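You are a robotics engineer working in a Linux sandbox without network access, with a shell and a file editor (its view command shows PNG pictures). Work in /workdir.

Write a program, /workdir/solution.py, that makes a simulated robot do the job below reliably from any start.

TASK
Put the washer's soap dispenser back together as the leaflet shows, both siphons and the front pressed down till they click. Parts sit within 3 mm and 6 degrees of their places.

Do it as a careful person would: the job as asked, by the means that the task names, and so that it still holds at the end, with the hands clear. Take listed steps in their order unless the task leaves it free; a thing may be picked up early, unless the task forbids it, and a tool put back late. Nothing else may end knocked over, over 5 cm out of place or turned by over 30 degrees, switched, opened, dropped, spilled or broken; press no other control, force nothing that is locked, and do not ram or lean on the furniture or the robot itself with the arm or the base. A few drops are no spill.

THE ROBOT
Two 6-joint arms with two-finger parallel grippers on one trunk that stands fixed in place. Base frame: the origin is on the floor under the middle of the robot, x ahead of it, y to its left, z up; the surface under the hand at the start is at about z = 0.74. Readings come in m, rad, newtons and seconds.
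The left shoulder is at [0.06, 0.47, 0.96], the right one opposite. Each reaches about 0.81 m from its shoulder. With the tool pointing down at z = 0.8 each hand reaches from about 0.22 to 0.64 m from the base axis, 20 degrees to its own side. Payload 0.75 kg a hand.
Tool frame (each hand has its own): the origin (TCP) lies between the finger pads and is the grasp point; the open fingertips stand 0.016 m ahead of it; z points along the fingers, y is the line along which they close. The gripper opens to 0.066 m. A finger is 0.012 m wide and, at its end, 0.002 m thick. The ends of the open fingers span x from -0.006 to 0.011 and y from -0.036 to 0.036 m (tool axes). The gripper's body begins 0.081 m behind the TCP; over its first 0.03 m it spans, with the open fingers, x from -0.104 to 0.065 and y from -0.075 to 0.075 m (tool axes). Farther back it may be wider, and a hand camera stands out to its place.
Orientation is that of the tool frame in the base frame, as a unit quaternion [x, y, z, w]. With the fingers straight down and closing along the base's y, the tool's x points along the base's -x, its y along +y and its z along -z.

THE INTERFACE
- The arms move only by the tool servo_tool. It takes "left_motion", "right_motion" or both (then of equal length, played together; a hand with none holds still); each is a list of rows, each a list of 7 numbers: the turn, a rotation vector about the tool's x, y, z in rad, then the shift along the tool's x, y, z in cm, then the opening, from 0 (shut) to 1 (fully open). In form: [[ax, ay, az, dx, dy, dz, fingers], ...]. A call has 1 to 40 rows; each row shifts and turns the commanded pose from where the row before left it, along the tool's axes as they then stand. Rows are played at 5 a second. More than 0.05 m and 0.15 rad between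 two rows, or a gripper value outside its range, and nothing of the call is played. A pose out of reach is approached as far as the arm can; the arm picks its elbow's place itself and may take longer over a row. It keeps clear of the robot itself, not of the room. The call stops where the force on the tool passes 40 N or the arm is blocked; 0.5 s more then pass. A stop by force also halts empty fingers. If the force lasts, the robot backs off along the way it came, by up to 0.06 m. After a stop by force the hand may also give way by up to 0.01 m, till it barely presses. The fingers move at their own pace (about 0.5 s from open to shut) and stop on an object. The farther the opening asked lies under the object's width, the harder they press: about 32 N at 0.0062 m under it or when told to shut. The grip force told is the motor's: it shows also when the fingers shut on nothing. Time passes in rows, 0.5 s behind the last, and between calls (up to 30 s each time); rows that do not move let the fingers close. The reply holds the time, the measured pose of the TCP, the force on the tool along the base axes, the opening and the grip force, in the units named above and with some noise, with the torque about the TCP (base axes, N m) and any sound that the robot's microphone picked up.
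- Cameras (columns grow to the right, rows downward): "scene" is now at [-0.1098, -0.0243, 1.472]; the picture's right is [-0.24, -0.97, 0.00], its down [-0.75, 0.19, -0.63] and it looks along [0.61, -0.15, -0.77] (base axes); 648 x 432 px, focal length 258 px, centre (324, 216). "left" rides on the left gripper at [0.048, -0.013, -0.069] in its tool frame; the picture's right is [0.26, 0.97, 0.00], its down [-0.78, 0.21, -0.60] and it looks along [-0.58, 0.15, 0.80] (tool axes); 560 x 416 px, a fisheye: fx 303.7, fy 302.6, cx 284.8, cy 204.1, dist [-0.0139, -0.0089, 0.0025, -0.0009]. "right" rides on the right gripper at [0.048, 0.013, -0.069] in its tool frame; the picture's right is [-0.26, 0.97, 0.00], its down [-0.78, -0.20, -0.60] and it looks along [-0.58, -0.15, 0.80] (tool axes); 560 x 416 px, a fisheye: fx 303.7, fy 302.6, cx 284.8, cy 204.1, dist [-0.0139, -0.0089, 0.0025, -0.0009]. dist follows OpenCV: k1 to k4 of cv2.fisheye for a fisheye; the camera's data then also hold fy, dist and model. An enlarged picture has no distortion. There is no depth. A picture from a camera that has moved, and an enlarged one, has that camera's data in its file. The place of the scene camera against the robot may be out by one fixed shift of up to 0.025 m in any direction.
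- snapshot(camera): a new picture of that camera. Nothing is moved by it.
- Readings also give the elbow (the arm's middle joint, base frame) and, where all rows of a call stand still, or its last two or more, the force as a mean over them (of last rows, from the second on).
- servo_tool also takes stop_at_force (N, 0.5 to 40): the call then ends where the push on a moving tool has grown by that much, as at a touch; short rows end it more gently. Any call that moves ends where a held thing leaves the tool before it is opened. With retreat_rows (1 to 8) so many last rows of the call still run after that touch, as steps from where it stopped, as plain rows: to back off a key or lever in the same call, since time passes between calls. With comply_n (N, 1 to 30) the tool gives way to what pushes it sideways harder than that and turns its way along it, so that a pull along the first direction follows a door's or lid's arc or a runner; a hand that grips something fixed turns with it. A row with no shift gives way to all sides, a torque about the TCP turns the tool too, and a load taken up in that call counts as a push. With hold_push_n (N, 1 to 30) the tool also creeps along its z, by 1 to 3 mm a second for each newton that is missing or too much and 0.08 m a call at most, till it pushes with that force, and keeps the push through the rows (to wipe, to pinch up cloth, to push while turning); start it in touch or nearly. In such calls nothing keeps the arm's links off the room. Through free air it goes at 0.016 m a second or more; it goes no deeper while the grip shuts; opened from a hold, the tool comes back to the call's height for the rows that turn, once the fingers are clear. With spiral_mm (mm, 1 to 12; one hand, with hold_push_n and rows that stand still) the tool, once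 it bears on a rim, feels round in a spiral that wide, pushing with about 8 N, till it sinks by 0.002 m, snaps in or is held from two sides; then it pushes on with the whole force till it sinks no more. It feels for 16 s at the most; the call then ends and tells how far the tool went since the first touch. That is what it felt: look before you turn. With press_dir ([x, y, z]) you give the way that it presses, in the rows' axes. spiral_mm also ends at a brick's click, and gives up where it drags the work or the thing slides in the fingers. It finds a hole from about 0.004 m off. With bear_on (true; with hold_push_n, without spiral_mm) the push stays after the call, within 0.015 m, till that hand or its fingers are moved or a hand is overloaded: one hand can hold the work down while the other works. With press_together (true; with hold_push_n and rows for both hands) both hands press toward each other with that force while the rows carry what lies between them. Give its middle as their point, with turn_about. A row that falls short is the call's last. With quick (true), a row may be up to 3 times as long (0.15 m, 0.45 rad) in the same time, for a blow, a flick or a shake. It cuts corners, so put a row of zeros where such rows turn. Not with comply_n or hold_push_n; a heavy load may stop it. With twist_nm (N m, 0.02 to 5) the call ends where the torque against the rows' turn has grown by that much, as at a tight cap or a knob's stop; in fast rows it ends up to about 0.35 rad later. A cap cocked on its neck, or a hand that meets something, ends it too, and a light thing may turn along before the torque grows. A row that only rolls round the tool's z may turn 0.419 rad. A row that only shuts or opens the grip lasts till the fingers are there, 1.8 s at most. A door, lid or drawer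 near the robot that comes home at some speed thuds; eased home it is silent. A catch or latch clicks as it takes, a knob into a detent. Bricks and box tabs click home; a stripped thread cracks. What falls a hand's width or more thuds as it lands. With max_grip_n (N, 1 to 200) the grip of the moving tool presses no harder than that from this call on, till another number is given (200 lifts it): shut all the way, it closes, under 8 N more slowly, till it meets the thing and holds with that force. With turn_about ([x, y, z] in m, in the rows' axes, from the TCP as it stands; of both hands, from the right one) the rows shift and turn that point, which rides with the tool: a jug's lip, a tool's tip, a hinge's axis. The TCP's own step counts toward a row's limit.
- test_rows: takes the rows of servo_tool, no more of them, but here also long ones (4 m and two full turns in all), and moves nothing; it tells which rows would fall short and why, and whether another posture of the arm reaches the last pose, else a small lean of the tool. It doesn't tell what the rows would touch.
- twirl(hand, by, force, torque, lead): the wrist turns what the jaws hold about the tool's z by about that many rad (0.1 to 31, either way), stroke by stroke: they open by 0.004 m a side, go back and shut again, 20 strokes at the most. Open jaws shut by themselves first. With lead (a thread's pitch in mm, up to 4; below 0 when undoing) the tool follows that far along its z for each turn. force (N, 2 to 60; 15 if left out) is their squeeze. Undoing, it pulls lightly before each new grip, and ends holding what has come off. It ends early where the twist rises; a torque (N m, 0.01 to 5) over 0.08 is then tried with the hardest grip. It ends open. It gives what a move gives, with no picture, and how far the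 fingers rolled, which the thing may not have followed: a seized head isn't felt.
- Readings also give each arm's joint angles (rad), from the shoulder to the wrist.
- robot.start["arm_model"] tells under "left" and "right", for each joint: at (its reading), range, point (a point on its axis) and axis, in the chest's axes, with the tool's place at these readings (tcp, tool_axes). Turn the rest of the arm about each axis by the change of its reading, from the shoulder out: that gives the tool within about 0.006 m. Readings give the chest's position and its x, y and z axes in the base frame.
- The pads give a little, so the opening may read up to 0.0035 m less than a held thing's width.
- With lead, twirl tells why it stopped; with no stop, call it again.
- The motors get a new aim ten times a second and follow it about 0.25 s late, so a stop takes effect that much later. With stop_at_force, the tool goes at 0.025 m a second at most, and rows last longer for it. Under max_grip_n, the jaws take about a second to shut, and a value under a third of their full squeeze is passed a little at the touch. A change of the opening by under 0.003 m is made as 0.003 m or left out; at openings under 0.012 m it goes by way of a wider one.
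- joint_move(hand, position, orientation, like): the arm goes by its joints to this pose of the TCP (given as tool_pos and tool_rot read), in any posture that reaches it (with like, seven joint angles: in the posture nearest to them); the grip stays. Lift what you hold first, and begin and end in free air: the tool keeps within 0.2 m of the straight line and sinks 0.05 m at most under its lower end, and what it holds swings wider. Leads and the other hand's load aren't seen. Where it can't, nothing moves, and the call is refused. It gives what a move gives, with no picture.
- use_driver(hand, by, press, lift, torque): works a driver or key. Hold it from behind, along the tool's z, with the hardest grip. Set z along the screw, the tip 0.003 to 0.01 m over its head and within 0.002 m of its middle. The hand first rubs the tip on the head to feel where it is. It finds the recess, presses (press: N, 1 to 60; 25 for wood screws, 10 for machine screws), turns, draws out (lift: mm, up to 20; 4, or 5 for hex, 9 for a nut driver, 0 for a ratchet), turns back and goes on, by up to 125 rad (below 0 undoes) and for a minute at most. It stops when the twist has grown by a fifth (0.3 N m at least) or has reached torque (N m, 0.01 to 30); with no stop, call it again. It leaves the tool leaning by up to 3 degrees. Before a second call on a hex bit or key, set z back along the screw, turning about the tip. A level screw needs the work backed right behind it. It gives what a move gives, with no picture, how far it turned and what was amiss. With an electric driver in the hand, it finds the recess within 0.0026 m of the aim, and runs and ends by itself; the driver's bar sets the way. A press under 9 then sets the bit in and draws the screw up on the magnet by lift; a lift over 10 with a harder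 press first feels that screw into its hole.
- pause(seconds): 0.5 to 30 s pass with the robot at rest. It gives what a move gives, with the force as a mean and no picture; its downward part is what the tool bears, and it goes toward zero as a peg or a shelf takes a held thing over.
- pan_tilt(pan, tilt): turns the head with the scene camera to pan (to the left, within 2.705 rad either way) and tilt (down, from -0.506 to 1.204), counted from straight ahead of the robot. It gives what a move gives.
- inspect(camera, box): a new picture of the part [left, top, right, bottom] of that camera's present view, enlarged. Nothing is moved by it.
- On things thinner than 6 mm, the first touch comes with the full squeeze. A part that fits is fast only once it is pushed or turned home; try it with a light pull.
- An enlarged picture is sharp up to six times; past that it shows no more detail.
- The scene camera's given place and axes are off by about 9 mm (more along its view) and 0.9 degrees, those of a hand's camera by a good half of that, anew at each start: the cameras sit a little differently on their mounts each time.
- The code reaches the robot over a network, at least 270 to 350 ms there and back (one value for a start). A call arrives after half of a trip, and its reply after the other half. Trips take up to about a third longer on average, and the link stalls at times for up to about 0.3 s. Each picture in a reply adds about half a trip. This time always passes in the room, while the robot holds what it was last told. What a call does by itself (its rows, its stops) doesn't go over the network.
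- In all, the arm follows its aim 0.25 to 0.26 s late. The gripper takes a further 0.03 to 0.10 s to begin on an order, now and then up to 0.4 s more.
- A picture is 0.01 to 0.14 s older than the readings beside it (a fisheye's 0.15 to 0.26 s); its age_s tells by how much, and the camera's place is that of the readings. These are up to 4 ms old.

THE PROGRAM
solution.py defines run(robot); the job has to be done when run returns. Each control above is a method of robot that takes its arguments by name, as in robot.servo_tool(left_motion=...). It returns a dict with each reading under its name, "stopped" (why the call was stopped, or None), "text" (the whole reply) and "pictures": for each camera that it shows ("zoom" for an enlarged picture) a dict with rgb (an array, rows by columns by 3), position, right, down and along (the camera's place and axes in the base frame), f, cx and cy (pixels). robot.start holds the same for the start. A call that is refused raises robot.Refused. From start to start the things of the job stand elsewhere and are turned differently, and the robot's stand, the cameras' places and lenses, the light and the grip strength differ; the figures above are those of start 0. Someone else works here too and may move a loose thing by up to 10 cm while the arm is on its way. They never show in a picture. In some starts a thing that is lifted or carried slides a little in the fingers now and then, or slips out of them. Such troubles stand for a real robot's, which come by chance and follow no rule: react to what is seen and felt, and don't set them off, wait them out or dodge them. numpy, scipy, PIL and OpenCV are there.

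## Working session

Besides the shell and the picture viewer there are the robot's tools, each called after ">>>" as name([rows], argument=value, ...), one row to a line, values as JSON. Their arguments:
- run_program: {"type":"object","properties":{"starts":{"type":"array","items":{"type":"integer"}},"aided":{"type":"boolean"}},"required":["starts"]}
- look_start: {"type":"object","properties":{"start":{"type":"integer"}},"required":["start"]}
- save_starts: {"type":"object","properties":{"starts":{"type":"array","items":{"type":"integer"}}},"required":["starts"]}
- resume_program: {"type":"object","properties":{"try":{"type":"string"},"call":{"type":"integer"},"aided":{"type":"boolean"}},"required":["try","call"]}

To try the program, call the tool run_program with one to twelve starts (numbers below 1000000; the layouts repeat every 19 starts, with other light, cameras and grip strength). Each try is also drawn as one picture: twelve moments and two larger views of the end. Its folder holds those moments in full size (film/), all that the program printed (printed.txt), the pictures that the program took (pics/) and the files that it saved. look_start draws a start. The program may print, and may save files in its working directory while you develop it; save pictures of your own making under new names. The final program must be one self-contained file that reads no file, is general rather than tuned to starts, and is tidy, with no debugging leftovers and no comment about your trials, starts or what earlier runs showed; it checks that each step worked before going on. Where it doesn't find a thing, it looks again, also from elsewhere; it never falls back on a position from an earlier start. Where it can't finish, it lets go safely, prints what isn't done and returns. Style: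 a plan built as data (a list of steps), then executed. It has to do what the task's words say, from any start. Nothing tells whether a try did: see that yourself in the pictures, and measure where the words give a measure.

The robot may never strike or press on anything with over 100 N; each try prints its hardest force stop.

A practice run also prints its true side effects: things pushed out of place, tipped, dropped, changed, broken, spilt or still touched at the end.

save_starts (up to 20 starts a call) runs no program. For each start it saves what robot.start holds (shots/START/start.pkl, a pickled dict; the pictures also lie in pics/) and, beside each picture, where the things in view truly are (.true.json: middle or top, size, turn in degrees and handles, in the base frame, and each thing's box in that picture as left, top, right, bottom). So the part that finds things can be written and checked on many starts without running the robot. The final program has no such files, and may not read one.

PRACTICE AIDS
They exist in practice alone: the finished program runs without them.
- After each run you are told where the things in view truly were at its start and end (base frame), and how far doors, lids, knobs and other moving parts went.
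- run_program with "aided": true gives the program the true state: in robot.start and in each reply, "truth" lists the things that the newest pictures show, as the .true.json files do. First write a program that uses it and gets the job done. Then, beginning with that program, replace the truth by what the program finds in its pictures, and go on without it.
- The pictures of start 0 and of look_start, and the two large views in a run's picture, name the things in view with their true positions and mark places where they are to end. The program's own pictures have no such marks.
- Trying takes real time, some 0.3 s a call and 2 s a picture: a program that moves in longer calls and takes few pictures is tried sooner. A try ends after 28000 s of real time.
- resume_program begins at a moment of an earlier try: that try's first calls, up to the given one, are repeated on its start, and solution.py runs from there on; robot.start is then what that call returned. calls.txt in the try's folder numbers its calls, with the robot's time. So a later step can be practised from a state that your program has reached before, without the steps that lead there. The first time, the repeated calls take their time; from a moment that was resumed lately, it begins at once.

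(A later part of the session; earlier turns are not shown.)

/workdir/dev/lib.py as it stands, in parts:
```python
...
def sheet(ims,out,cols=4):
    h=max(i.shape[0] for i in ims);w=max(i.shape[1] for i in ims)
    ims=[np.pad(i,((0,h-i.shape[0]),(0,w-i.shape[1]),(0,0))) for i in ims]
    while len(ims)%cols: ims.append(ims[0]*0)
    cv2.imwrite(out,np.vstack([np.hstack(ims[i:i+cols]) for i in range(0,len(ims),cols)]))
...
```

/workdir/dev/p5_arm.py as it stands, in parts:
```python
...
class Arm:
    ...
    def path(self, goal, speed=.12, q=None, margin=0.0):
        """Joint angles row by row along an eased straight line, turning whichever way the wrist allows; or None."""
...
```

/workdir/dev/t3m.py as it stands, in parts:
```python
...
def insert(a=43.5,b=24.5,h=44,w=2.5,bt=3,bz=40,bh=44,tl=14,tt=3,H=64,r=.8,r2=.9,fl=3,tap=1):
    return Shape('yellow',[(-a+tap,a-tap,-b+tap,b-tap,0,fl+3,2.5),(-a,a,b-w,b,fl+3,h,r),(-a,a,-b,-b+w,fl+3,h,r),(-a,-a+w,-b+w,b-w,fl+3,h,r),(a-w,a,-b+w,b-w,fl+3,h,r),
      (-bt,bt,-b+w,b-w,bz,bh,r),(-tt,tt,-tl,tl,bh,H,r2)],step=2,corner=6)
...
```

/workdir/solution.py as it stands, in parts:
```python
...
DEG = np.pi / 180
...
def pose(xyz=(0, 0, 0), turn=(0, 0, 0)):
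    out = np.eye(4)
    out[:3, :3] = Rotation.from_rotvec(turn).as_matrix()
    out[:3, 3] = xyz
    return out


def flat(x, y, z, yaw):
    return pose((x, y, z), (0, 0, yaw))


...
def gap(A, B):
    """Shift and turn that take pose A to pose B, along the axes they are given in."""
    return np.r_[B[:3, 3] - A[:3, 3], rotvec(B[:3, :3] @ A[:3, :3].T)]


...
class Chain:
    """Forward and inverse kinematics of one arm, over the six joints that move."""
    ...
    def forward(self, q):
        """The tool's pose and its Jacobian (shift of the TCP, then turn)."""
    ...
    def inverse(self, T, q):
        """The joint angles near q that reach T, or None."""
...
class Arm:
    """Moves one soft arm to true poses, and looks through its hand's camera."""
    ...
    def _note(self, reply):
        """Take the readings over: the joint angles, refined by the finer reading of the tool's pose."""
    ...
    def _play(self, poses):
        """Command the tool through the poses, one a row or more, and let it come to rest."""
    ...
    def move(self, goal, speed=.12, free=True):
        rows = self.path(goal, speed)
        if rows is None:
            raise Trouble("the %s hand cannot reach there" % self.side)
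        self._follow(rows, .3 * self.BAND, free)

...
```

```bash
cd /workdir; cut -c1-110 runs/008_start0/log.txt; python3 - <<'E'
import sys; sys.path.insert(0,'dev')
from lib import *
ims=[]
for s in(2,7,10):
    for p in pickle.load(open(f'runs/008_start{s}/survey.pkl','rb')): ims.append(p['rgb'][:,:,::-1]); print(p['f'])
sheet(ims,'/tmp/a.png',2)
E
```

```text
base [ 3.35 -3.37 -4.13] [-1.18 -0.36 -0.45] [  2.6  -11.35   8.95  16.35 -11.62 -10.07] [ 1.  1. -1.  1.  1. 
base [-0.46  0.92 -4.43] [-0.17  0.04  0.16] [  0.82 -19.97  10.82  16.72  -8.07  -8.  ] [ 1. -1.  1.  1. -1. 
base [-1.82 -0.12 -1.98] [-0.04  0.05  0.19] [ -1.13 -17.93   0.67  14.86  -1.63  -4.16] [-1. -1.  1.  1.  1. 
s [-0.12  0.7   0.47] [ 0.2  -0.04  0.06] [ -2.91 -17.26  11.32  14.01  -9.02  -6.52] [-1. -1.  1.  1. -1. -1.
   t [0.29 0.61 0.2 ] [0.47 0.   0.04] [ -0.84 -14.96   4.53  15.64  -3.97  -1.53] [-1. -1.  1.  1. -1. -1.]
s [-0.08  0.09 -1.36] [0.06 0.02 0.21] [  4.48 -12.39   6.49  10.7   -6.19  -2.6 ] [ 1.  1.  1. -1. -1. -1.]
   t [-0.08  0.09 -1.36] [0.06 0.02 0.21] [  4.48 -12.39   6.49  10.7   -6.19  -2.6 ] [ 1.  1.  1. -1. -1. -1.
s [ 0.5  -0.29  0.97] [ 0.08 -0.11  0.1 ] [ -1.44 -20.17   9.5   14.72 -10.72  -3.55] [-1.  1.  1. -1.  1.  1.
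   t [ 0.84  0.18 -1.39] [ 0.44  0.16 -0.49] [  0.03 -19.88  -1.17  14.61   2.53  -7.87] [-1.  1.  1.  1.  1. 
s [-0.31  0.55  0.74] [ 0.13 -0.04  0.05] [-2.11 -9.25  3.3  12.14 -2.08 -0.43] [-1.  1.  1. -1. -1.  1.]
   t [-0.46  0.88 -2.  ] [ 0.17  0.38 -0.27] [ -0.92 -14.19   2.83  13.19  -9.35  -3.45] [-1.  1.  1.  1. -1. 
s [ 0.07  0.19 -0.36] [ 0.09 -0.12  0.21] [  0.32 -15.06   9.4   15.17  -8.7   -0.98] [ 1.  1.  1. -1. -1.  1.
   t [-0.4  -0.03 -3.27] [ 0.01  0.12 -0.24] [ -0.33 -16.4    2.53  15.44  -8.09  -8.32] [ 1.  1.  1. -1. -1. 
pause [-0.43  0.21 -3.42] [ 0.01  0.12 -0.23] [ -0.33 -16.4    2.53  15.44  -8.09  -8.32] [ 1.  1.  1. -1. -1.
dz [1.95 1.42 6.62] [ 0.52 -0.7   0.18] [-0.34 -8.49  7.16 18.78 -6.88 -5.1 ] [ 1.  1.  1.  1. -1. -1.]
   t [1.52 2.62 2.05] [ 0.66 -0.46  0.13] [ -0.46 -15.59   3.85  13.06  -2.42  -2.1 ] [ 1.  1.  1. -1. -1. -1.
dz [0.56 0.86 4.08] [ 0.23 -0.19 -0.04] [ -0.78 -11.82   9.3   14.42  -6.07  -4.58] [ 1.  1.  1.  1. -1. -1.]
   t [-0.19 -0.95 -0.42] [-0.19 -0.1   0.19] [ -0.59 -14.31   1.28  12.43  -5.74   0.56] [ 1.  1.  1. -1. -1. 
dz [0.89 0.86 3.93] [ 0.18 -0.16 -0.12] [ -0.69 -11.78   8.83  14.7  -10.76  -3.86] [ 1.  1.  1.  1. -1. -1.]
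   t [ 0.08 -0.09  0.96] [ 0.02 -0.08 -0.19] [ -1.26 -11.53  -0.67  14.93   0.73  -3.92] [ 1.  1.  1.  1.  1. 
dz [1.14 0.83 3.86] [ 0.16 -0.16 -0.18] [-1.24 -8.91  6.71 18.08 -4.26 -9.76] [ 1.  1.  1.  1. -1. -1.]
   t [-0.24 -0.66 -0.65] [-0.24  0.03  0.16] [ -1.28 -13.16   1.68  18.35  -5.87  -2.95] [ 1.  1.  1.  1. -1. 
base [-0.4   4.99  3.36] [ 1.3  -0.44 -0.16] [-2.62 -1.33 -1.98 -0.04  3.41  0.92] [-1. -1.  1.  1.  1.  1.]
base [-0.1   0.03 -0.16] [ 0.12  0.29 -0.14] [ 0.11 -3.99  0.99 -4.75 -0.46  3.2 ] [-1.  1. -1. -1.  1.  1.]
base [ 0.74 -1.4   0.55] [-0.08 -0.08  0.  ] [ 3.15 -2.75  1.34 -2.59 -1.45  5.33] [ 1. -1.  1. -1. -1.  1.]
s [ 0.69 -0.2  -0.21] [-0.07 -0.   -0.09] [ 3.73 -5.01  3.58 -1.29 -1.98  3.82] [ 1. -1.  1.  1. -1. -1.]
   t [-0.07 -0.72 -0.39] [-0.2  -0.37  0.35] [ 0.59  0.78 -4.84  1.87  0.27  5.9 ] [ 1. -1.  1.  1. -1. -1.]
s [-0.65 -0.93  0.25] [-0.03  0.08 -0.28] [-1.67  1.04 -5.27  0.95  0.35 -3.87] [-1. -1.  1. -1.  1. -1.]
   t [-0.02 -0.25  0.57] [ 0.34 -0.06 -0.26] [ 0.62  2.61 -6.23  0.94  1.23  1.04] [-1. -1.  1.  1. -1. -1.]
s [-0.03  0.41 -0.41] [ 0.    0.21 -0.18] [ 2.47 -4.66  1.08 -3.47  0.88 -1.24] [ 1. -1.  1. -1.  1.  1.]
   t [-1.27  0.16 -0.44] [-0.22  0.18 -0.03] [-1.07 -2.09 -2.52 -6.19  2.98 -3.89] [ 1. -1.  1. -1.  1.  1.]
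s [ 0.47  0.64 -0.26] [ 0.26 -0.22 -0.28] [ 1.7   0.25 -2.55 -0.56  7.01  0.14] [ 1. -1.  1.  1. -1.  1.]
   t [ 0.28 -1.04 -0.13] [-0.12 -0.3  -0.16] [ 1.14  1.99 -4.44 -0.43  1.74 -1.39] [ 1. -1.  1. -1. -1.  1.]
s [ 0.67  0.25 -0.68] [-0.17  0.21  0.35] [ 0.82 -4.56  1.83  0.52 -2.65  4.04] [ 1. -1.  1.  1. -1. -1.]
   t [-0.93 -0.23 -0.71] [-0.24  0.15  0.5 ] [-1.17  0.53 -5.12  1.08  0.9   3.89] [ 1. -1.  1.  1.  1. -1.]
pause [-1.2   0.22 -0.25] [-0.16  0.13  0.51] [-1.17  0.53 -5.12  1.08  0.9   3.89] [ 1. -1.  1.  1.  1. -1.]
dz [1.62 0.91 1.02] [ 0.17 -0.21 -0.04] [-0.67  0.02 -0.6   0.12  1.51  4.1 ] [ 1.  1.  1.  1. -1. -1.]
   t [-0.12  0.12 -1.21] [-0.11  0.23  0.01] [-1.5  -4.55 -2.77  0.8   3.98  3.86] [ 1.  1.  1.  1.  1. -1.]
dz [0.48 0.23 1.31] [ 0.18 -0.28 -0.05] [-1.18  0.19 -4.29  0.38  6.53  3.58] [ 1.  1.  1.  1. -1. -1.]
   t [-0.62 -0.63 -1.66] [-0.18  0.18  0.04] [-1.64 -7.87 -4.57 -0.4  -2.88  3.7 ] [ 1.  1.  1.  1. -1. -1.]
dz [3.34 1.92 2.38] [ 0.32 -0.6   0.04] [-1.92 -6.41  2.55 -0.37  0.51  4.07] [ 1.  1.  1.  1. -1. -1.]
   t [-0.45 -0.4   0.22] [-0.08  0.13 -0.  ] [-1.4  -7.76 -3.88  0.47  2.96  3.76] [ 1.  1.  1.  1.  1. -1.]
dz [1.64 1.08 2.34] [ 0.18 -0.32  0.02] [-1.79 -4.45  0.75  0.33  1.36  3.84] [ 1.  1.  1.  1. -1. -1.]
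   t [-0.1  -0.14  0.45] [-0.06  0.04  0.06] [-1.61 -7.2  -2.88  0.61  3.03  4.18] [ 1.  1.  1.  1.  1. -1.]
965.3
831.8
962.6
833.6
966.2
835.4
```

View /tmp/a.png

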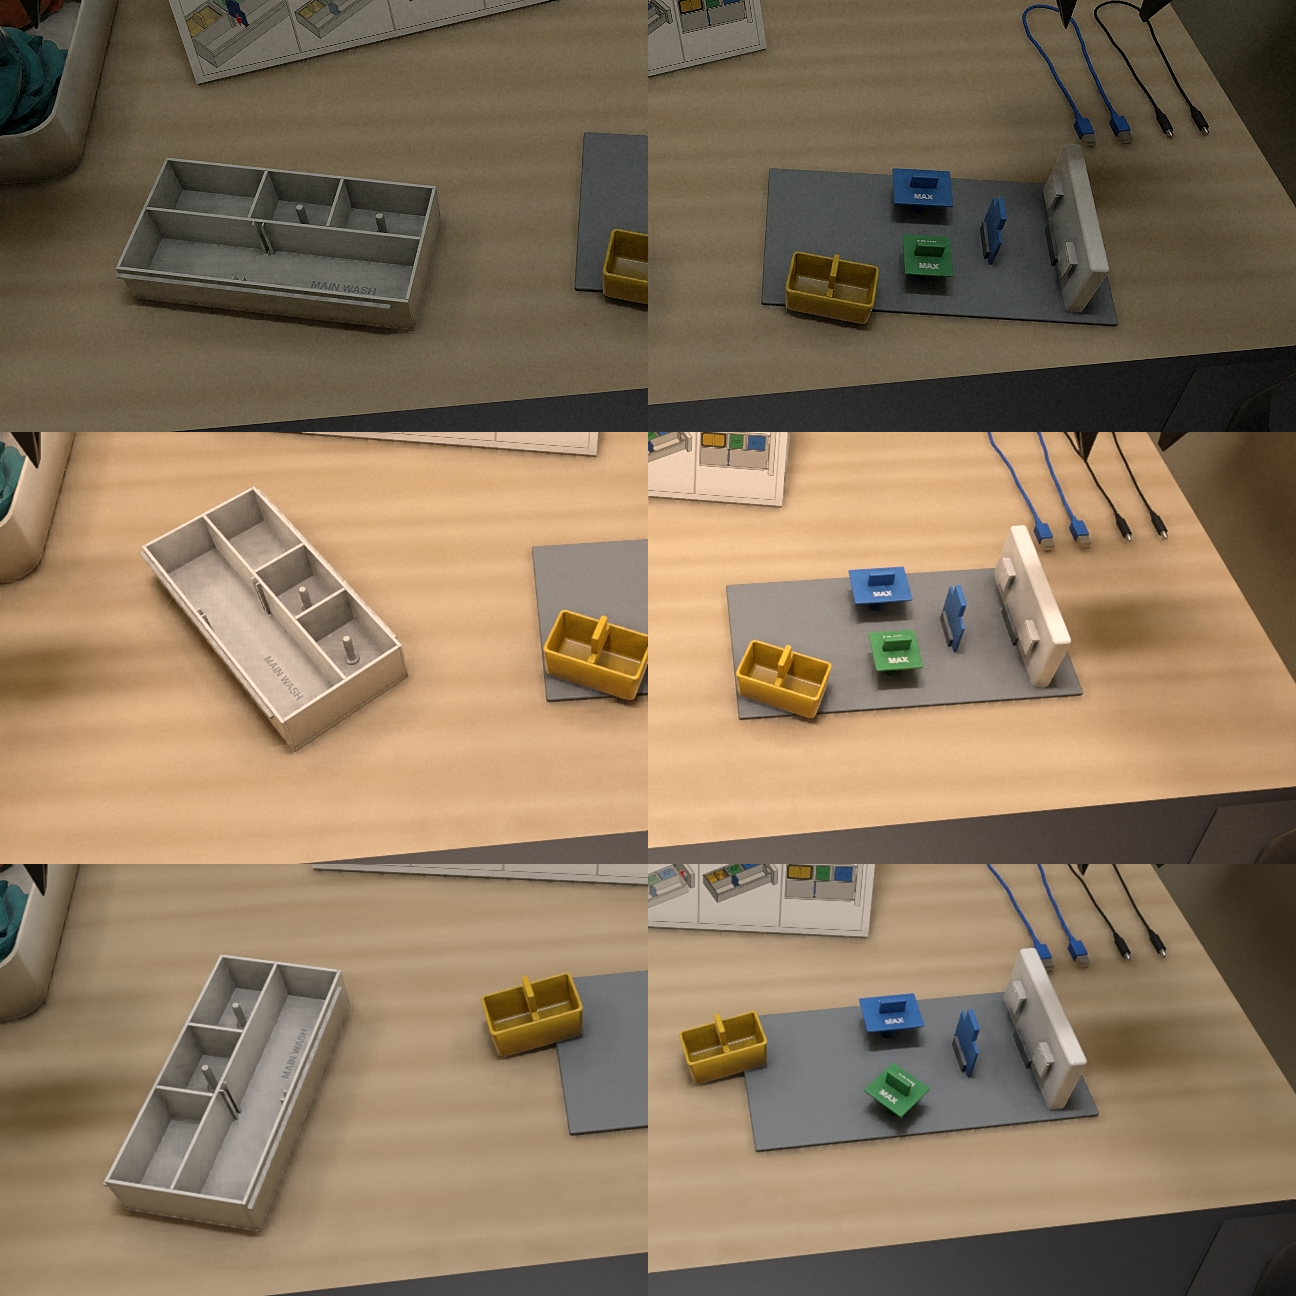

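```bash
cd /workdir; cat > /tmp/body.py <<'E'

import pickle
def down(p,yaw,pitch=0): return flat(*p,yaw*DEG)@np.diag([-1.,1,-1,1])@pose(turn=(0,pitch*DEG,0))
np.set_printoptions(precision=1,suppress=True,linewidth=170,formatter={'float':lambda x:'%6.1f'%x})
def run(robot):
    L,R=Arm(robot,'left'),Arm(robot,'right')
    L.move(down([.42,.33,1.02],0))
    log=open('log.txt','w'); raw={}
    n0=R._note
    def note(r): n0(r); raw.update(r)
    R._note=note
    R.move(down([.38,0.02,.92],90,-20)); q0=R.q.copy(); c0=R.chain.inverse(R.aim,q0); j0=np.array(raw['right_joint angles'])[R.chain.used]; p0=np.array(raw['right_tool_pos'])
    def rep(tag):
        c=R.chain.inverse(R.aim,q0)
        print('%-6s %5.1f'%(tag,raw['time']),'cmd',(c-c0)*1e3,'q',(np.array(raw['right_joint angles'])[R.chain.used]-j0)*1e3,'p',(raw['right_tool_pos']-p0)*1e3,file=log)
    print((c0-q0)*1e3,q0,raw['text'],file=log)
    def go(d,tag): R._play([R.chain.forward(c0+np.array(d)*1e-3)[0]]); rep(tag)
    for i in range(4): go([0]*6,'zero')
    for i in range(2): note(robot.pause(seconds=3)); rep('pause')
    for a in(2,4,6,8,6,4,2,0,-2,-4,0): go([0,0,0,0,a,0],'j5')
    for a in(3,6,9,6,3,0,-3,0): go([0,0,0,a,0,0],'j4')
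    for a in(4,8,12,16,20,24,28,24,20,16,12,8,4,0,-4,-8): go([0,0,a,0,0,0],'j3')
    for a in(4,8,12,16,20,24,28,24,20,16,12,8,4,0,-4,-8,-12): go([0,a,-8,0,0,0],'j2')
    for i in range(4): go([0,-12,-8,0,0,0],'zero')
    log.close()
E
cat dev/p[1-5]*.py /tmp/body.py > solution.py; python3 -c "import solution"
```

```text
(no output)
```

>>> run_program(starts=[0])

```text
start 0: the program ran to its end; ended at 105 s after 64 calls; force stops 0; side effects: none; picture: runs/009_start0/film.png
truly, at the start (base frame, m): soap dispenser middle [0.447, 0.073, 0.765], turned -164.0 degrees; soap divider middle [0.429, -0.348, 0.778], turned -82.0 degrees; prewash insert middle [0.448, -0.154, 0.778], turned -97.0 degrees; bleach siphon middle [0.364, -0.247, 0.774], turned 76.0 degrees; softener siphon middle [0.442, -0.257, 0.774], turned -172.0 degrees; dispenser front middle [0.439, -0.422, 0.786], turned -82.0 degrees; draining board middle [0.421, -0.291, 0.752], turned -82.0 degrees; network plug middle [0.566, -0.538, 0.746], turned 90.0 degrees; dispenser leaflet middle [0.767, -0.15, 0.873], turned -81.0 degrees; network plug middle [0.566, -0.582, 0.746], turned 90.0 degrees; bottom letter boxes door middle [0.547, -0.706, 1.07], turned to 0.0 degrees (shut 0.0, open 105.0); power plug middle [0.568, -0.638, 0.745], turned 90.0 degrees
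truly, at the end (base frame, m): soap dispenser middle [0.447, 0.073, 0.765], turned -164.0 degrees; soap divider middle [0.429, -0.348, 0.778], turned -82.0 degrees; prewash insert middle [0.448, -0.154, 0.778], turned -97.0 degrees; bleach siphon middle [0.364, -0.247, 0.774], turned 76.0 degrees; softener siphon middle [0.442, -0.257, 0.774], turned -172.0 degrees; dispenser front middle [0.439, -0.422, 0.786], turned -82.0 degrees; teal t-shirt middle [0.63, 0.433, 0.781], its own corners (two of the hem, then the upper outer ends) [[0.694, 0.433, 0.746], [0.633, 0.43, 0.746], [0.595, 0.527, 0.746], [0.68, 0.352, 0.746]], the middle of its top edge [0.555, 0.462, 0.751], 18% lying open; draining board middle [0.421, -0.291, 0.752], turned -82.0 degrees; washing tub middle [0.715, 0.44, 0.777], turned 0.0 degrees; dispenser leaflet middle [0.767, -0.15, 0.873], turned -81.0 degrees
truly, parts that move: bottom letter boxes door turns from 0 (shut) to 105 (open) degrees: 0 at the start, 0 to 0 on the way, 0 at the end
```

```bash
cd /workdir; cat runs/009_start0/log.txt | sed 's/  */ /g'
```

```text
[ 0.7 3.1 -9.7 22.5 0.2 -18.6] [ 0.9 0.7 1.1 0.2 1.1 -0.7] time: 12.5
left_tool_pos: [0.4203, 0.3286, 1.0187]
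left_tool_rot: [0.003, 1.0, -0.004, -0.003]
left_contact_force: [-3.7, 0.5, -0.8]
left_mean force: [-3.92, 1.1, -0.89]
left_torque: [0.05, 0.03, 0.03]
left_width: 0.0659
left_grasp_force: 0.1
left_joint angles: [0.368, 0.101, 0.0, 1.583, 0.01, 1.461, 0.361]
left_elbow: [0.143, 0.4379, 1.2519]
right_tool_pos: [0.3812, 0.0173, 0.9144]
right_tool_rot: [-0.695, 0.7, 0.113, 0.118]
right_contact_force: [-7.3, -8.2, -0.7]
right_mean force: [-7.26, -9.68, -0.69]
right_torque: [-0.09, 0.03, -0.05]
right_width: 0.0659
right_grasp_force: 0.0
right_joint angles: [0.923, 0.679, 0.0, 1.066, 0.209, 1.134, -0.705]
right_elbow: [0.202, -0.2831, 1.156]
right joints allow a turn about the tool's z of: [3.665, -2.269]
chest position: [-0.0001, 0.0, 0.96]
chest axes: [[1.0, 0.0, 0.0], [0.0, 1.0, 0.0], [0.0, 0.0, 1.0]]
head pan, tilt: [-0.244, 0.885]
zero 13.9 cmd [ 0.0 -0.0 0.0 -0.0 -0.0 -0.0] q [ 0.0 2.0 0.0 0.0 0.0 0.0] p [ 0.0 0.2 0.1]
zero 15.3 cmd [ 0.0 -0.0 0.0 -0.0 -0.0 -0.0] q [ 0.0 2.0 -1.0 0.0 0.0 0.0] p [ 0.0 0.4 0.2]
zero 16.7 cmd [ 0.0 -0.0 0.0 -0.0 -0.0 -0.0] q [ 0.0 2.0 -1.0 0.0 0.0 0.0] p [ -0.1 0.7 0.1]
zero 18.1 cmd [ 0.0 -0.0 0.0 -0.0 -0.0 -0.0] q [ 2.0 2.0 -1.0 0.0 0.0 0.0] p [ -0.1 0.9 0.1]
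pause 21.9 cmd [ 0.0 -0.0 0.0 -0.0 -0.0 -0.0] q [ 2.0 3.0 -3.0 2.0 0.0 0.0] p [ -0.1 1.5 0.3]
pause 25.7 cmd [ 0.0 -0.0 0.0 -0.0 -0.0 -0.0] q [ 2.0 3.0 -5.0 2.0 0.0 0.0] p [ -0.1 1.8 0.3]
j5 27.1 cmd [ 0.0 -0.0 0.0 -0.0 2.0 -0.0] q [ 2.0 7.0 -8.0 11.0 7.0 -7.0] p [ -1.9 2.2 -0.4]
j5 28.5 cmd [ 0.0 -0.0 0.0 -0.0 4.0 0.0] q [ 2.0 7.0 -8.0 11.0 7.0 -9.0] p [ -1.8 2.4 -0.2]
j5 29.9 cmd [ 0.0 -0.0 0.0 -0.0 6.0 0.0] q [ 2.0 7.0 -8.0 11.0 7.0 -9.0] p [ -1.8 2.4 -0.2]
j5 31.3 cmd [ 0.0 -0.0 0.0 -0.0 8.0 0.0] q [ 2.0 7.0 -10.0 11.0 20.0 -9.0] p [ -3.1 1.0 -0.4]
j5 32.8 cmd [ 0.0 -0.0 0.0 -0.0 6.0 0.0] q [ 2.0 10.0 -19.0 9.0 23.0 -9.0] p [ -2.5 2.0 0.3]
j5 34.2 cmd [ 0.0 -0.0 0.0 -0.0 4.0 0.0] q [ 2.0 10.0 -17.0 9.0 7.0 -11.0] p [ -0.6 3.8 1.1]
j5 35.6 cmd [ 0.0 -0.0 0.0 -0.0 2.0 -0.0] q [ 2.0 10.0 -17.0 9.0 7.0 -11.0] p [ -0.7 3.6 0.9]
j5 37.0 cmd [ 0.0 -0.0 0.0 -0.0 -0.0 -0.0] q [ 2.0 10.0 -19.0 9.0 7.0 -11.0] p [ -0.7 3.6 0.8]
j5 38.4 cmd [ -0.0 -0.0 0.0 0.0 -2.0 -0.0] q [ 2.0 10.0 -19.0 7.0 7.0 -11.0] p [ -0.7 3.6 0.8]
j5 39.8 cmd [ -0.0 -0.0 0.0 0.0 -4.0 -0.0] q [ 2.0 10.0 -19.0 7.0 7.0 -11.0] p [ -0.7 3.6 0.7]
j5 41.2 cmd [ 0.0 -0.0 0.0 -0.0 -0.0 -0.0] q [ 2.0 10.0 -19.0 7.0 6.0 -11.0] p [ -0.3 4.0 0.8]
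j4 42.6 cmd [ 0.0 -0.0 0.0 3.0 -0.0 -0.0] q [ 2.0 10.0 -17.0 7.0 6.0 -11.0] p [ -0.4 4.0 0.6]
j4 44.0 cmd [ 0.0 -0.0 0.0 6.0 -0.0 -0.0] q [ 2.0 10.0 -17.0 14.0 6.0 -9.0] p [ -1.2 4.7 0.8]
j4 45.4 cmd [ 0.0 -0.0 0.0 9.0 -0.0 -0.0] q [ 2.0 12.0 -17.0 16.0 7.0 -11.0] p [ -1.4 4.5 0.6]
j4 46.8 cmd [ 0.0 -0.0 0.0 6.0 -0.0 -0.0] q [ 2.0 12.0 -17.0 16.0 7.0 -11.0] p [ -1.4 4.5 0.6]
j4 48.2 cmd [ 0.0 -0.0 0.0 3.0 -0.0 -0.0] q [ 2.0 12.0 -19.0 16.0 7.0 -11.0] p [ -1.4 4.5 0.6]
j4 49.6 cmd [ 0.0 -0.0 0.0 -0.0 -0.0 -0.0] q [ 2.0 12.0 -15.0 9.0 0.0 -11.0] p [ -0.1 4.4 -0.1]
j4 51.0 cmd [ 0.0 -0.0 0.0 -3.0 -0.0 -0.0] q [ 2.0 12.0 -14.0 9.0 -1.0 -11.0] p [ -0.1 4.4 -0.6]
j4 52.5 cmd [ 0.0 -0.0 0.0 -0.0 -0.0 -0.0] q [ 2.0 12.0 -14.0 9.0 -1.0 -11.0] p [ -0.1 4.2 -0.8]
j3 53.9 cmd [ 0.0 -0.0 4.0 -0.0 -0.0 -0.0] q [ 2.0 12.0 -12.0 9.0 6.0 -12.0] p [ -1.2 2.9 -1.7]
j3 55.3 cmd [ -0.0 -0.0 8.0 -0.0 -0.0 -0.0] q [ 2.0 12.0 -12.0 9.0 2.0 -12.0] p [ -0.9 3.2 -1.7]
j3 56.7 cmd [ -0.0 -0.0 12.0 0.0 -0.0 -0.0] q [ 2.0 10.0 -5.0 7.0 2.0 -12.0] p [ -1.6 2.1 -3.8]
j3 58.1 cmd [ -0.0 -0.0 16.0 0.0 -0.0 -0.0] q [ 2.0 12.0 -5.0 11.0 7.0 -12.0] p [ -2.7 1.4 -4.6]
j3 59.5 cmd [ -0.0 -0.0 20.0 0.0 -0.0 -0.0] q [ 2.0 12.0 -1.0 9.0 7.0 -12.0] p [ -2.7 0.9 -5.4]
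j3 60.9 cmd [ -0.0 -0.0 24.0 0.0 -0.0 -0.0] q [ 2.0 10.0 9.0 9.0 -1.0 -12.0] p [ -3.5 -0.5 -8.8]
j3 62.3 cmd [ -0.0 -0.0 28.0 0.0 -0.0 -0.0] q [ 2.0 10.0 13.0 7.0 0.0 -12.0] p [ -3.5 -1.0 -9.8]
j3 63.7 cmd [ -0.0 -0.0 24.0 0.0 -0.0 -0.0] q [ 2.0 12.0 11.0 7.0 6.0 -12.0] p [ -4.4 -2.0 -10.1]
j3 65.1 cmd [ -0.0 -0.0 20.0 0.0 -0.0 -0.0] q [ 2.0 12.0 9.0 9.0 6.0 -12.0] p [ -4.4 -1.5 -9.3]
j3 66.5 cmd [ -0.0 -0.0 16.0 0.0 -0.0 -0.0] q [ 2.0 12.0 4.0 9.0 11.0 -12.0] p [ -4.2 -0.8 -7.7]
j3 67.9 cmd [ -0.0 -0.0 12.0 0.0 -0.0 -0.0] q [ 2.0 12.0 0.0 9.0 7.0 -12.0] p [ -3.2 0.3 -6.5]
j3 69.3 cmd [ -0.0 -0.0 8.0 -0.0 -0.0 -0.0] q [ 2.0 12.0 -1.0 9.0 9.0 -12.0] p [ -3.4 0.1 -6.4]
j3 70.7 cmd [ 0.0 -0.0 4.0 -0.0 -0.0 -0.0] q [ 2.0 12.0 -7.0 7.0 11.0 -12.0] p [ -2.4 0.6 -4.8]
j3 72.2 cmd [ 0.0 -0.0 0.0 -0.0 -0.0 -0.0] q [ 2.0 14.0 -17.0 7.0 16.0 -12.0] p [ -1.6 2.1 -1.6]
j3 73.6 cmd [ 0.0 -0.0 -4.0 0.0 -0.0 -0.0] q [ 2.0 14.0 -21.0 7.0 11.0 -12.0] p [ -0.5 3.4 -0.4]
j3 75.0 cmd [ 0.0 -0.0 -8.0 0.0 -0.0 -0.0] q [ 2.0 14.0 -21.0 9.0 11.0 -12.0] p [ -0.7 3.8 -0.1]
j2 76.4 cmd [ 0.0 4.0 -8.0 0.0 -0.0 -0.0] q [ 2.0 14.0 -22.0 9.0 9.0 -12.0] p [ -0.4 3.9 0.1]
j2 77.8 cmd [ 0.0 8.0 -8.0 -0.0 -0.0 -0.0] q [ 2.0 16.0 -22.0 9.0 7.0 -12.0] p [ 0.0 4.7 -0.6]
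j2 79.2 cmd [ -0.0 12.0 -8.0 -0.0 -0.0 -0.0] q [ 2.0 16.0 -22.0 9.0 2.0 -12.0] p [ 0.7 5.1 -0.4]
j2 80.6 cmd [ -0.0 16.0 -8.0 -0.0 -0.0 -0.0] q [ 2.0 26.0 -28.0 9.0 9.0 -12.0] p [ 0.3 4.9 -5.2]
j2 82.0 cmd [ -0.0 20.0 -8.0 -0.0 -0.0 -0.0] q [ 2.0 26.0 -28.0 9.0 2.0 -12.0] p [ 1.2 5.9 -5.2]
j2 83.4 cmd [ -0.0 24.0 -8.0 -0.0 -0.0 -0.0] q [ 2.0 35.0 -28.0 9.0 11.0 -12.0] p [ -0.1 4.3 -9.7]
j2 84.8 cmd [ 0.0 28.0 -8.0 -0.0 -0.0 -0.0] q [ 2.0 35.0 -28.0 9.0 0.0 -12.0] p [ 0.9 5.5 -9.7]
j2 86.2 cmd [ -0.0 24.0 -8.0 -0.0 -0.0 -0.0] q [ 2.0 35.0 -28.0 9.0 6.0 -12.0] p [ 0.3 5.0 -10.2]
j2 87.6 cmd [ -0.0 20.0 -8.0 -0.0 -0.0 -0.0] q [ 2.0 35.0 -28.0 9.0 7.0 -12.0] p [ 0.0 4.7 -10.4]
j2 89.0 cmd [ -0.0 16.0 -8.0 -0.0 -0.0 -0.0] q [ 2.0 35.0 -28.0 9.0 14.0 -12.0] p [ -0.6 3.7 -10.5]
j2 90.4 cmd [ -0.0 12.0 -8.0 -0.0 -0.0 -0.0] q [ 2.0 35.0 -28.0 7.0 14.0 -12.0] p [ -0.2 3.5 -10.3]
j2 91.8 cmd [ 0.0 8.0 -8.0 -0.0 -0.0 -0.0] q [ 2.0 35.0 -28.0 7.0 6.0 -12.0] p [ 0.8 4.9 -9.9]
j2 93.2 cmd [ 0.0 4.0 -8.0 0.0 -0.0 -0.0] q [ 2.0 35.0 -28.0 7.0 11.0 -12.0] p [ 0.0 3.9 -10.1]
j2 94.7 cmd [ 0.0 -0.0 -8.0 0.0 -0.0 -0.0] q [ 2.0 31.0 -28.0 7.0 6.0 -12.0] p [ 0.6 4.9 -8.4]
j2 96.1 cmd [ -0.0 -4.0 -8.0 0.0 -0.0 -0.0] q [ 2.0 31.0 -28.0 9.0 11.0 -12.0] p [ -0.1 4.3 -8.3]
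j2 97.5 cmd [ -0.0 -8.0 -8.0 0.0 -0.0 -0.0] q [ 2.0 28.0 -28.0 9.0 11.0 -12.0] p [ 0.1 4.7 -5.9]
j2 98.9 cmd [ -0.0 -12.0 -8.0 0.0 -0.0 -0.0] q [ 2.0 24.0 -28.0 9.0 11.0 -12.0] p [ 0.1 4.9 -3.7]
zero 100.3 cmd [ -0.0 -12.0 -8.0 0.0 -0.0 -0.0] q [ 2.0 23.0 -29.0 9.0 11.0 -12.0] p [ 0.2 5.0 -3.2]
zero 101.7 cmd [ -0.0 -12.0 -8.0 0.0 -0.0 -0.0] q [ 2.0 23.0 -29.0 11.0 11.0 -12.0] p [ 0.3 5.3 -2.5]
zero 103.1 cmd [ -0.0 -12.0 -8.0 0.0 -0.0 -0.0] q [ 2.0 21.0 -29.0 11.0 11.0 -12.0] p [ 0.3 5.3 -2.1]
zero 104.5 cmd [ -0.0 -12.0 -8.0 0.0 -0.0 -0.0] q [ 2.0 21.0 -29.0 11.0 11.0 -14.0] p [ 0.2 5.0 -1.9]
```

```bash
cd /workdir; cat > /tmp/body.py <<'E'

import pickle
def down(p,yaw,pitch=0): return flat(*p,yaw*DEG)@np.diag([-1.,1,-1,1])@pose(turn=(0,pitch*DEG,0))
def run(robot):
    L,R=Arm(robot,'left'),Arm(robot,'right')
    L.move(down([.42,.33,1.02],0))
    out=[]
    def go(tag,rows,**k):
        r=robot.servo_tool(right_motion=[list(map(float,x))+[1.] for x in rows]+[[0]*6+[1]]*4,**k); R._note(r); out.append((tag,rows,{k:v for k,v in r.items() if k!='text'},R.q.copy()))
    for base in(down([.38,0.02,.92],90,-20),down([.38,-.3,.92],0)):
        R.move(base); go('base',[[0]*6])
        for i in range(8): go('tiny1',[[0,0,0,0,0,1e-4*(-1)**i]])
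        for i in range(6): go('tiny6',[[0,0,0,0,0,1e-4*(-1)**i]]*6)
        for i in range(6): go('.1mm',[[0,0,0,0,0,1e-2*(-1)**i]])
        for i in range(6): go('roll',[[0,0,1e-3*(-1)**i,0,0,0]])
        for i in range(6): go('stop',[[0,0,0,0,0,1e-2*(-1)**i]],stop_at_force=30)
        for i in range(6): go('quick',[[0,0,0,0,0,1e-2*(-1)**i]],quick=True)
        for i in range(4): go('comply',[[0,0,0,0,0,1e-2*(-1)**i]],comply_n=30)
    pickle.dump((out,robot.start['arm_model']),open('log.pkl','wb'))
E
cat dev/p[1-5]*.py /tmp/body.py > solution.py; python3 -c "import solution"
cat > dev/t8.py <<'E'
from lib import *
import sys
out,model=pickle.load(open(sys.argv[1],'rb'))
C=Chain(model['right'],pose((0,0,.96))); K=np.array([43,265,227,10,37,10.])
f=lambda a:' '.join('%5.1f'%x for x in a)
for tag,rows,r,q in out:
    T,J=C.forward(q); w=np.r_[r['right_mean force'],r['right_torque']]; aim=q-J.T@w/K
    if tag=='base': q0=q;a0=aim;T0=T;A0=C.forward(aim)[0]
    print('%-6s %5.1f'%(tag,r['time']),'|p',f(gap(T0,T)[:3]*1e3),'|aim',f((aim-a0)*1e3),'|A',f(gap(A0,C.forward(aim)[0])*1e3))
E
```

```text
(no output)
```

>>> run_program(starts=[0])

```text
start 0: the program ran to its end; ended at 188 s after 89 calls; force stops 0; side effects: none; picture: runs/010_start0/film.png
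truly, at the start (base frame, m): soap dispenser middle [0.447, 0.073, 0.765], turned -164.0 degrees; soap divider middle [0.429, -0.348, 0.778], turned -82.0 degrees; prewash insert middle [0.448, -0.154, 0.778], turned -97.0 degrees; bleach siphon middle [0.364, -0.247, 0.774], turned 76.0 degrees; softener siphon middle [0.442, -0.257, 0.774], turned -172.0 degrees; dispenser front middle [0.439, -0.422, 0.786], turned -82.0 degrees; draining board middle [0.421, -0.291, 0.752], turned -82.0 degrees; network plug middle [0.566, -0.538, 0.746], turned 90.0 degrees; dispenser leaflet middle [0.767, -0.15, 0.873], turned -81.0 degrees; network plug middle [0.566, -0.582, 0.746], turned 90.0 degrees; bottom letter boxes door middle [0.547, -0.706, 1.07], turned to 0.0 degrees (shut 0.0, open 105.0); power plug middle [0.568, -0.638, 0.745], turned 90.0 degrees
truly, at the end (base frame, m): soap dispenser middle [0.447, 0.073, 0.765], turned -164.0 degrees; soap divider middle [0.429, -0.348, 0.778], turned -82.0 degrees; prewash insert middle [0.448, -0.154, 0.778], turned -97.0 degrees; bleach siphon middle [0.364, -0.247, 0.774], turned 76.0 degrees; softener siphon middle [0.442, -0.257, 0.774], turned -172.0 degrees; dispenser front middle [0.439, -0.422, 0.786], turned -82.0 degrees; draining board middle [0.421, -0.291, 0.752], turned -82.0 degrees; teal t-shirt middle [0.63, 0.433, 0.781], its own corners (two of the hem, then the upper outer ends) [[0.694, 0.433, 0.746], [0.633, 0.43, 0.746], [0.595, 0.527, 0.746], [0.68, 0.352, 0.746]], the middle of its top edge [0.555, 0.462, 0.751], 18% lying open; network plug middle [0.566, -0.538, 0.746], turned 90.0 degrees; network plug middle [0.566, -0.582, 0.746], turned 90.0 degrees; washing tub middle [0.715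, 0.44, 0.777], turned 0.0 degrees; dispenser leaflet middle [0.767, -0.15, 0.873], turned -81.0 degrees; power plug middle [0.568, -0.638, 0.745], turned 90.0 degrees
truly, parts that move: bottom letter boxes door turns from 0 (shut) to 105 (open) degrees: 0 at the start, 0 to 0 on the way, 0 at the end
```

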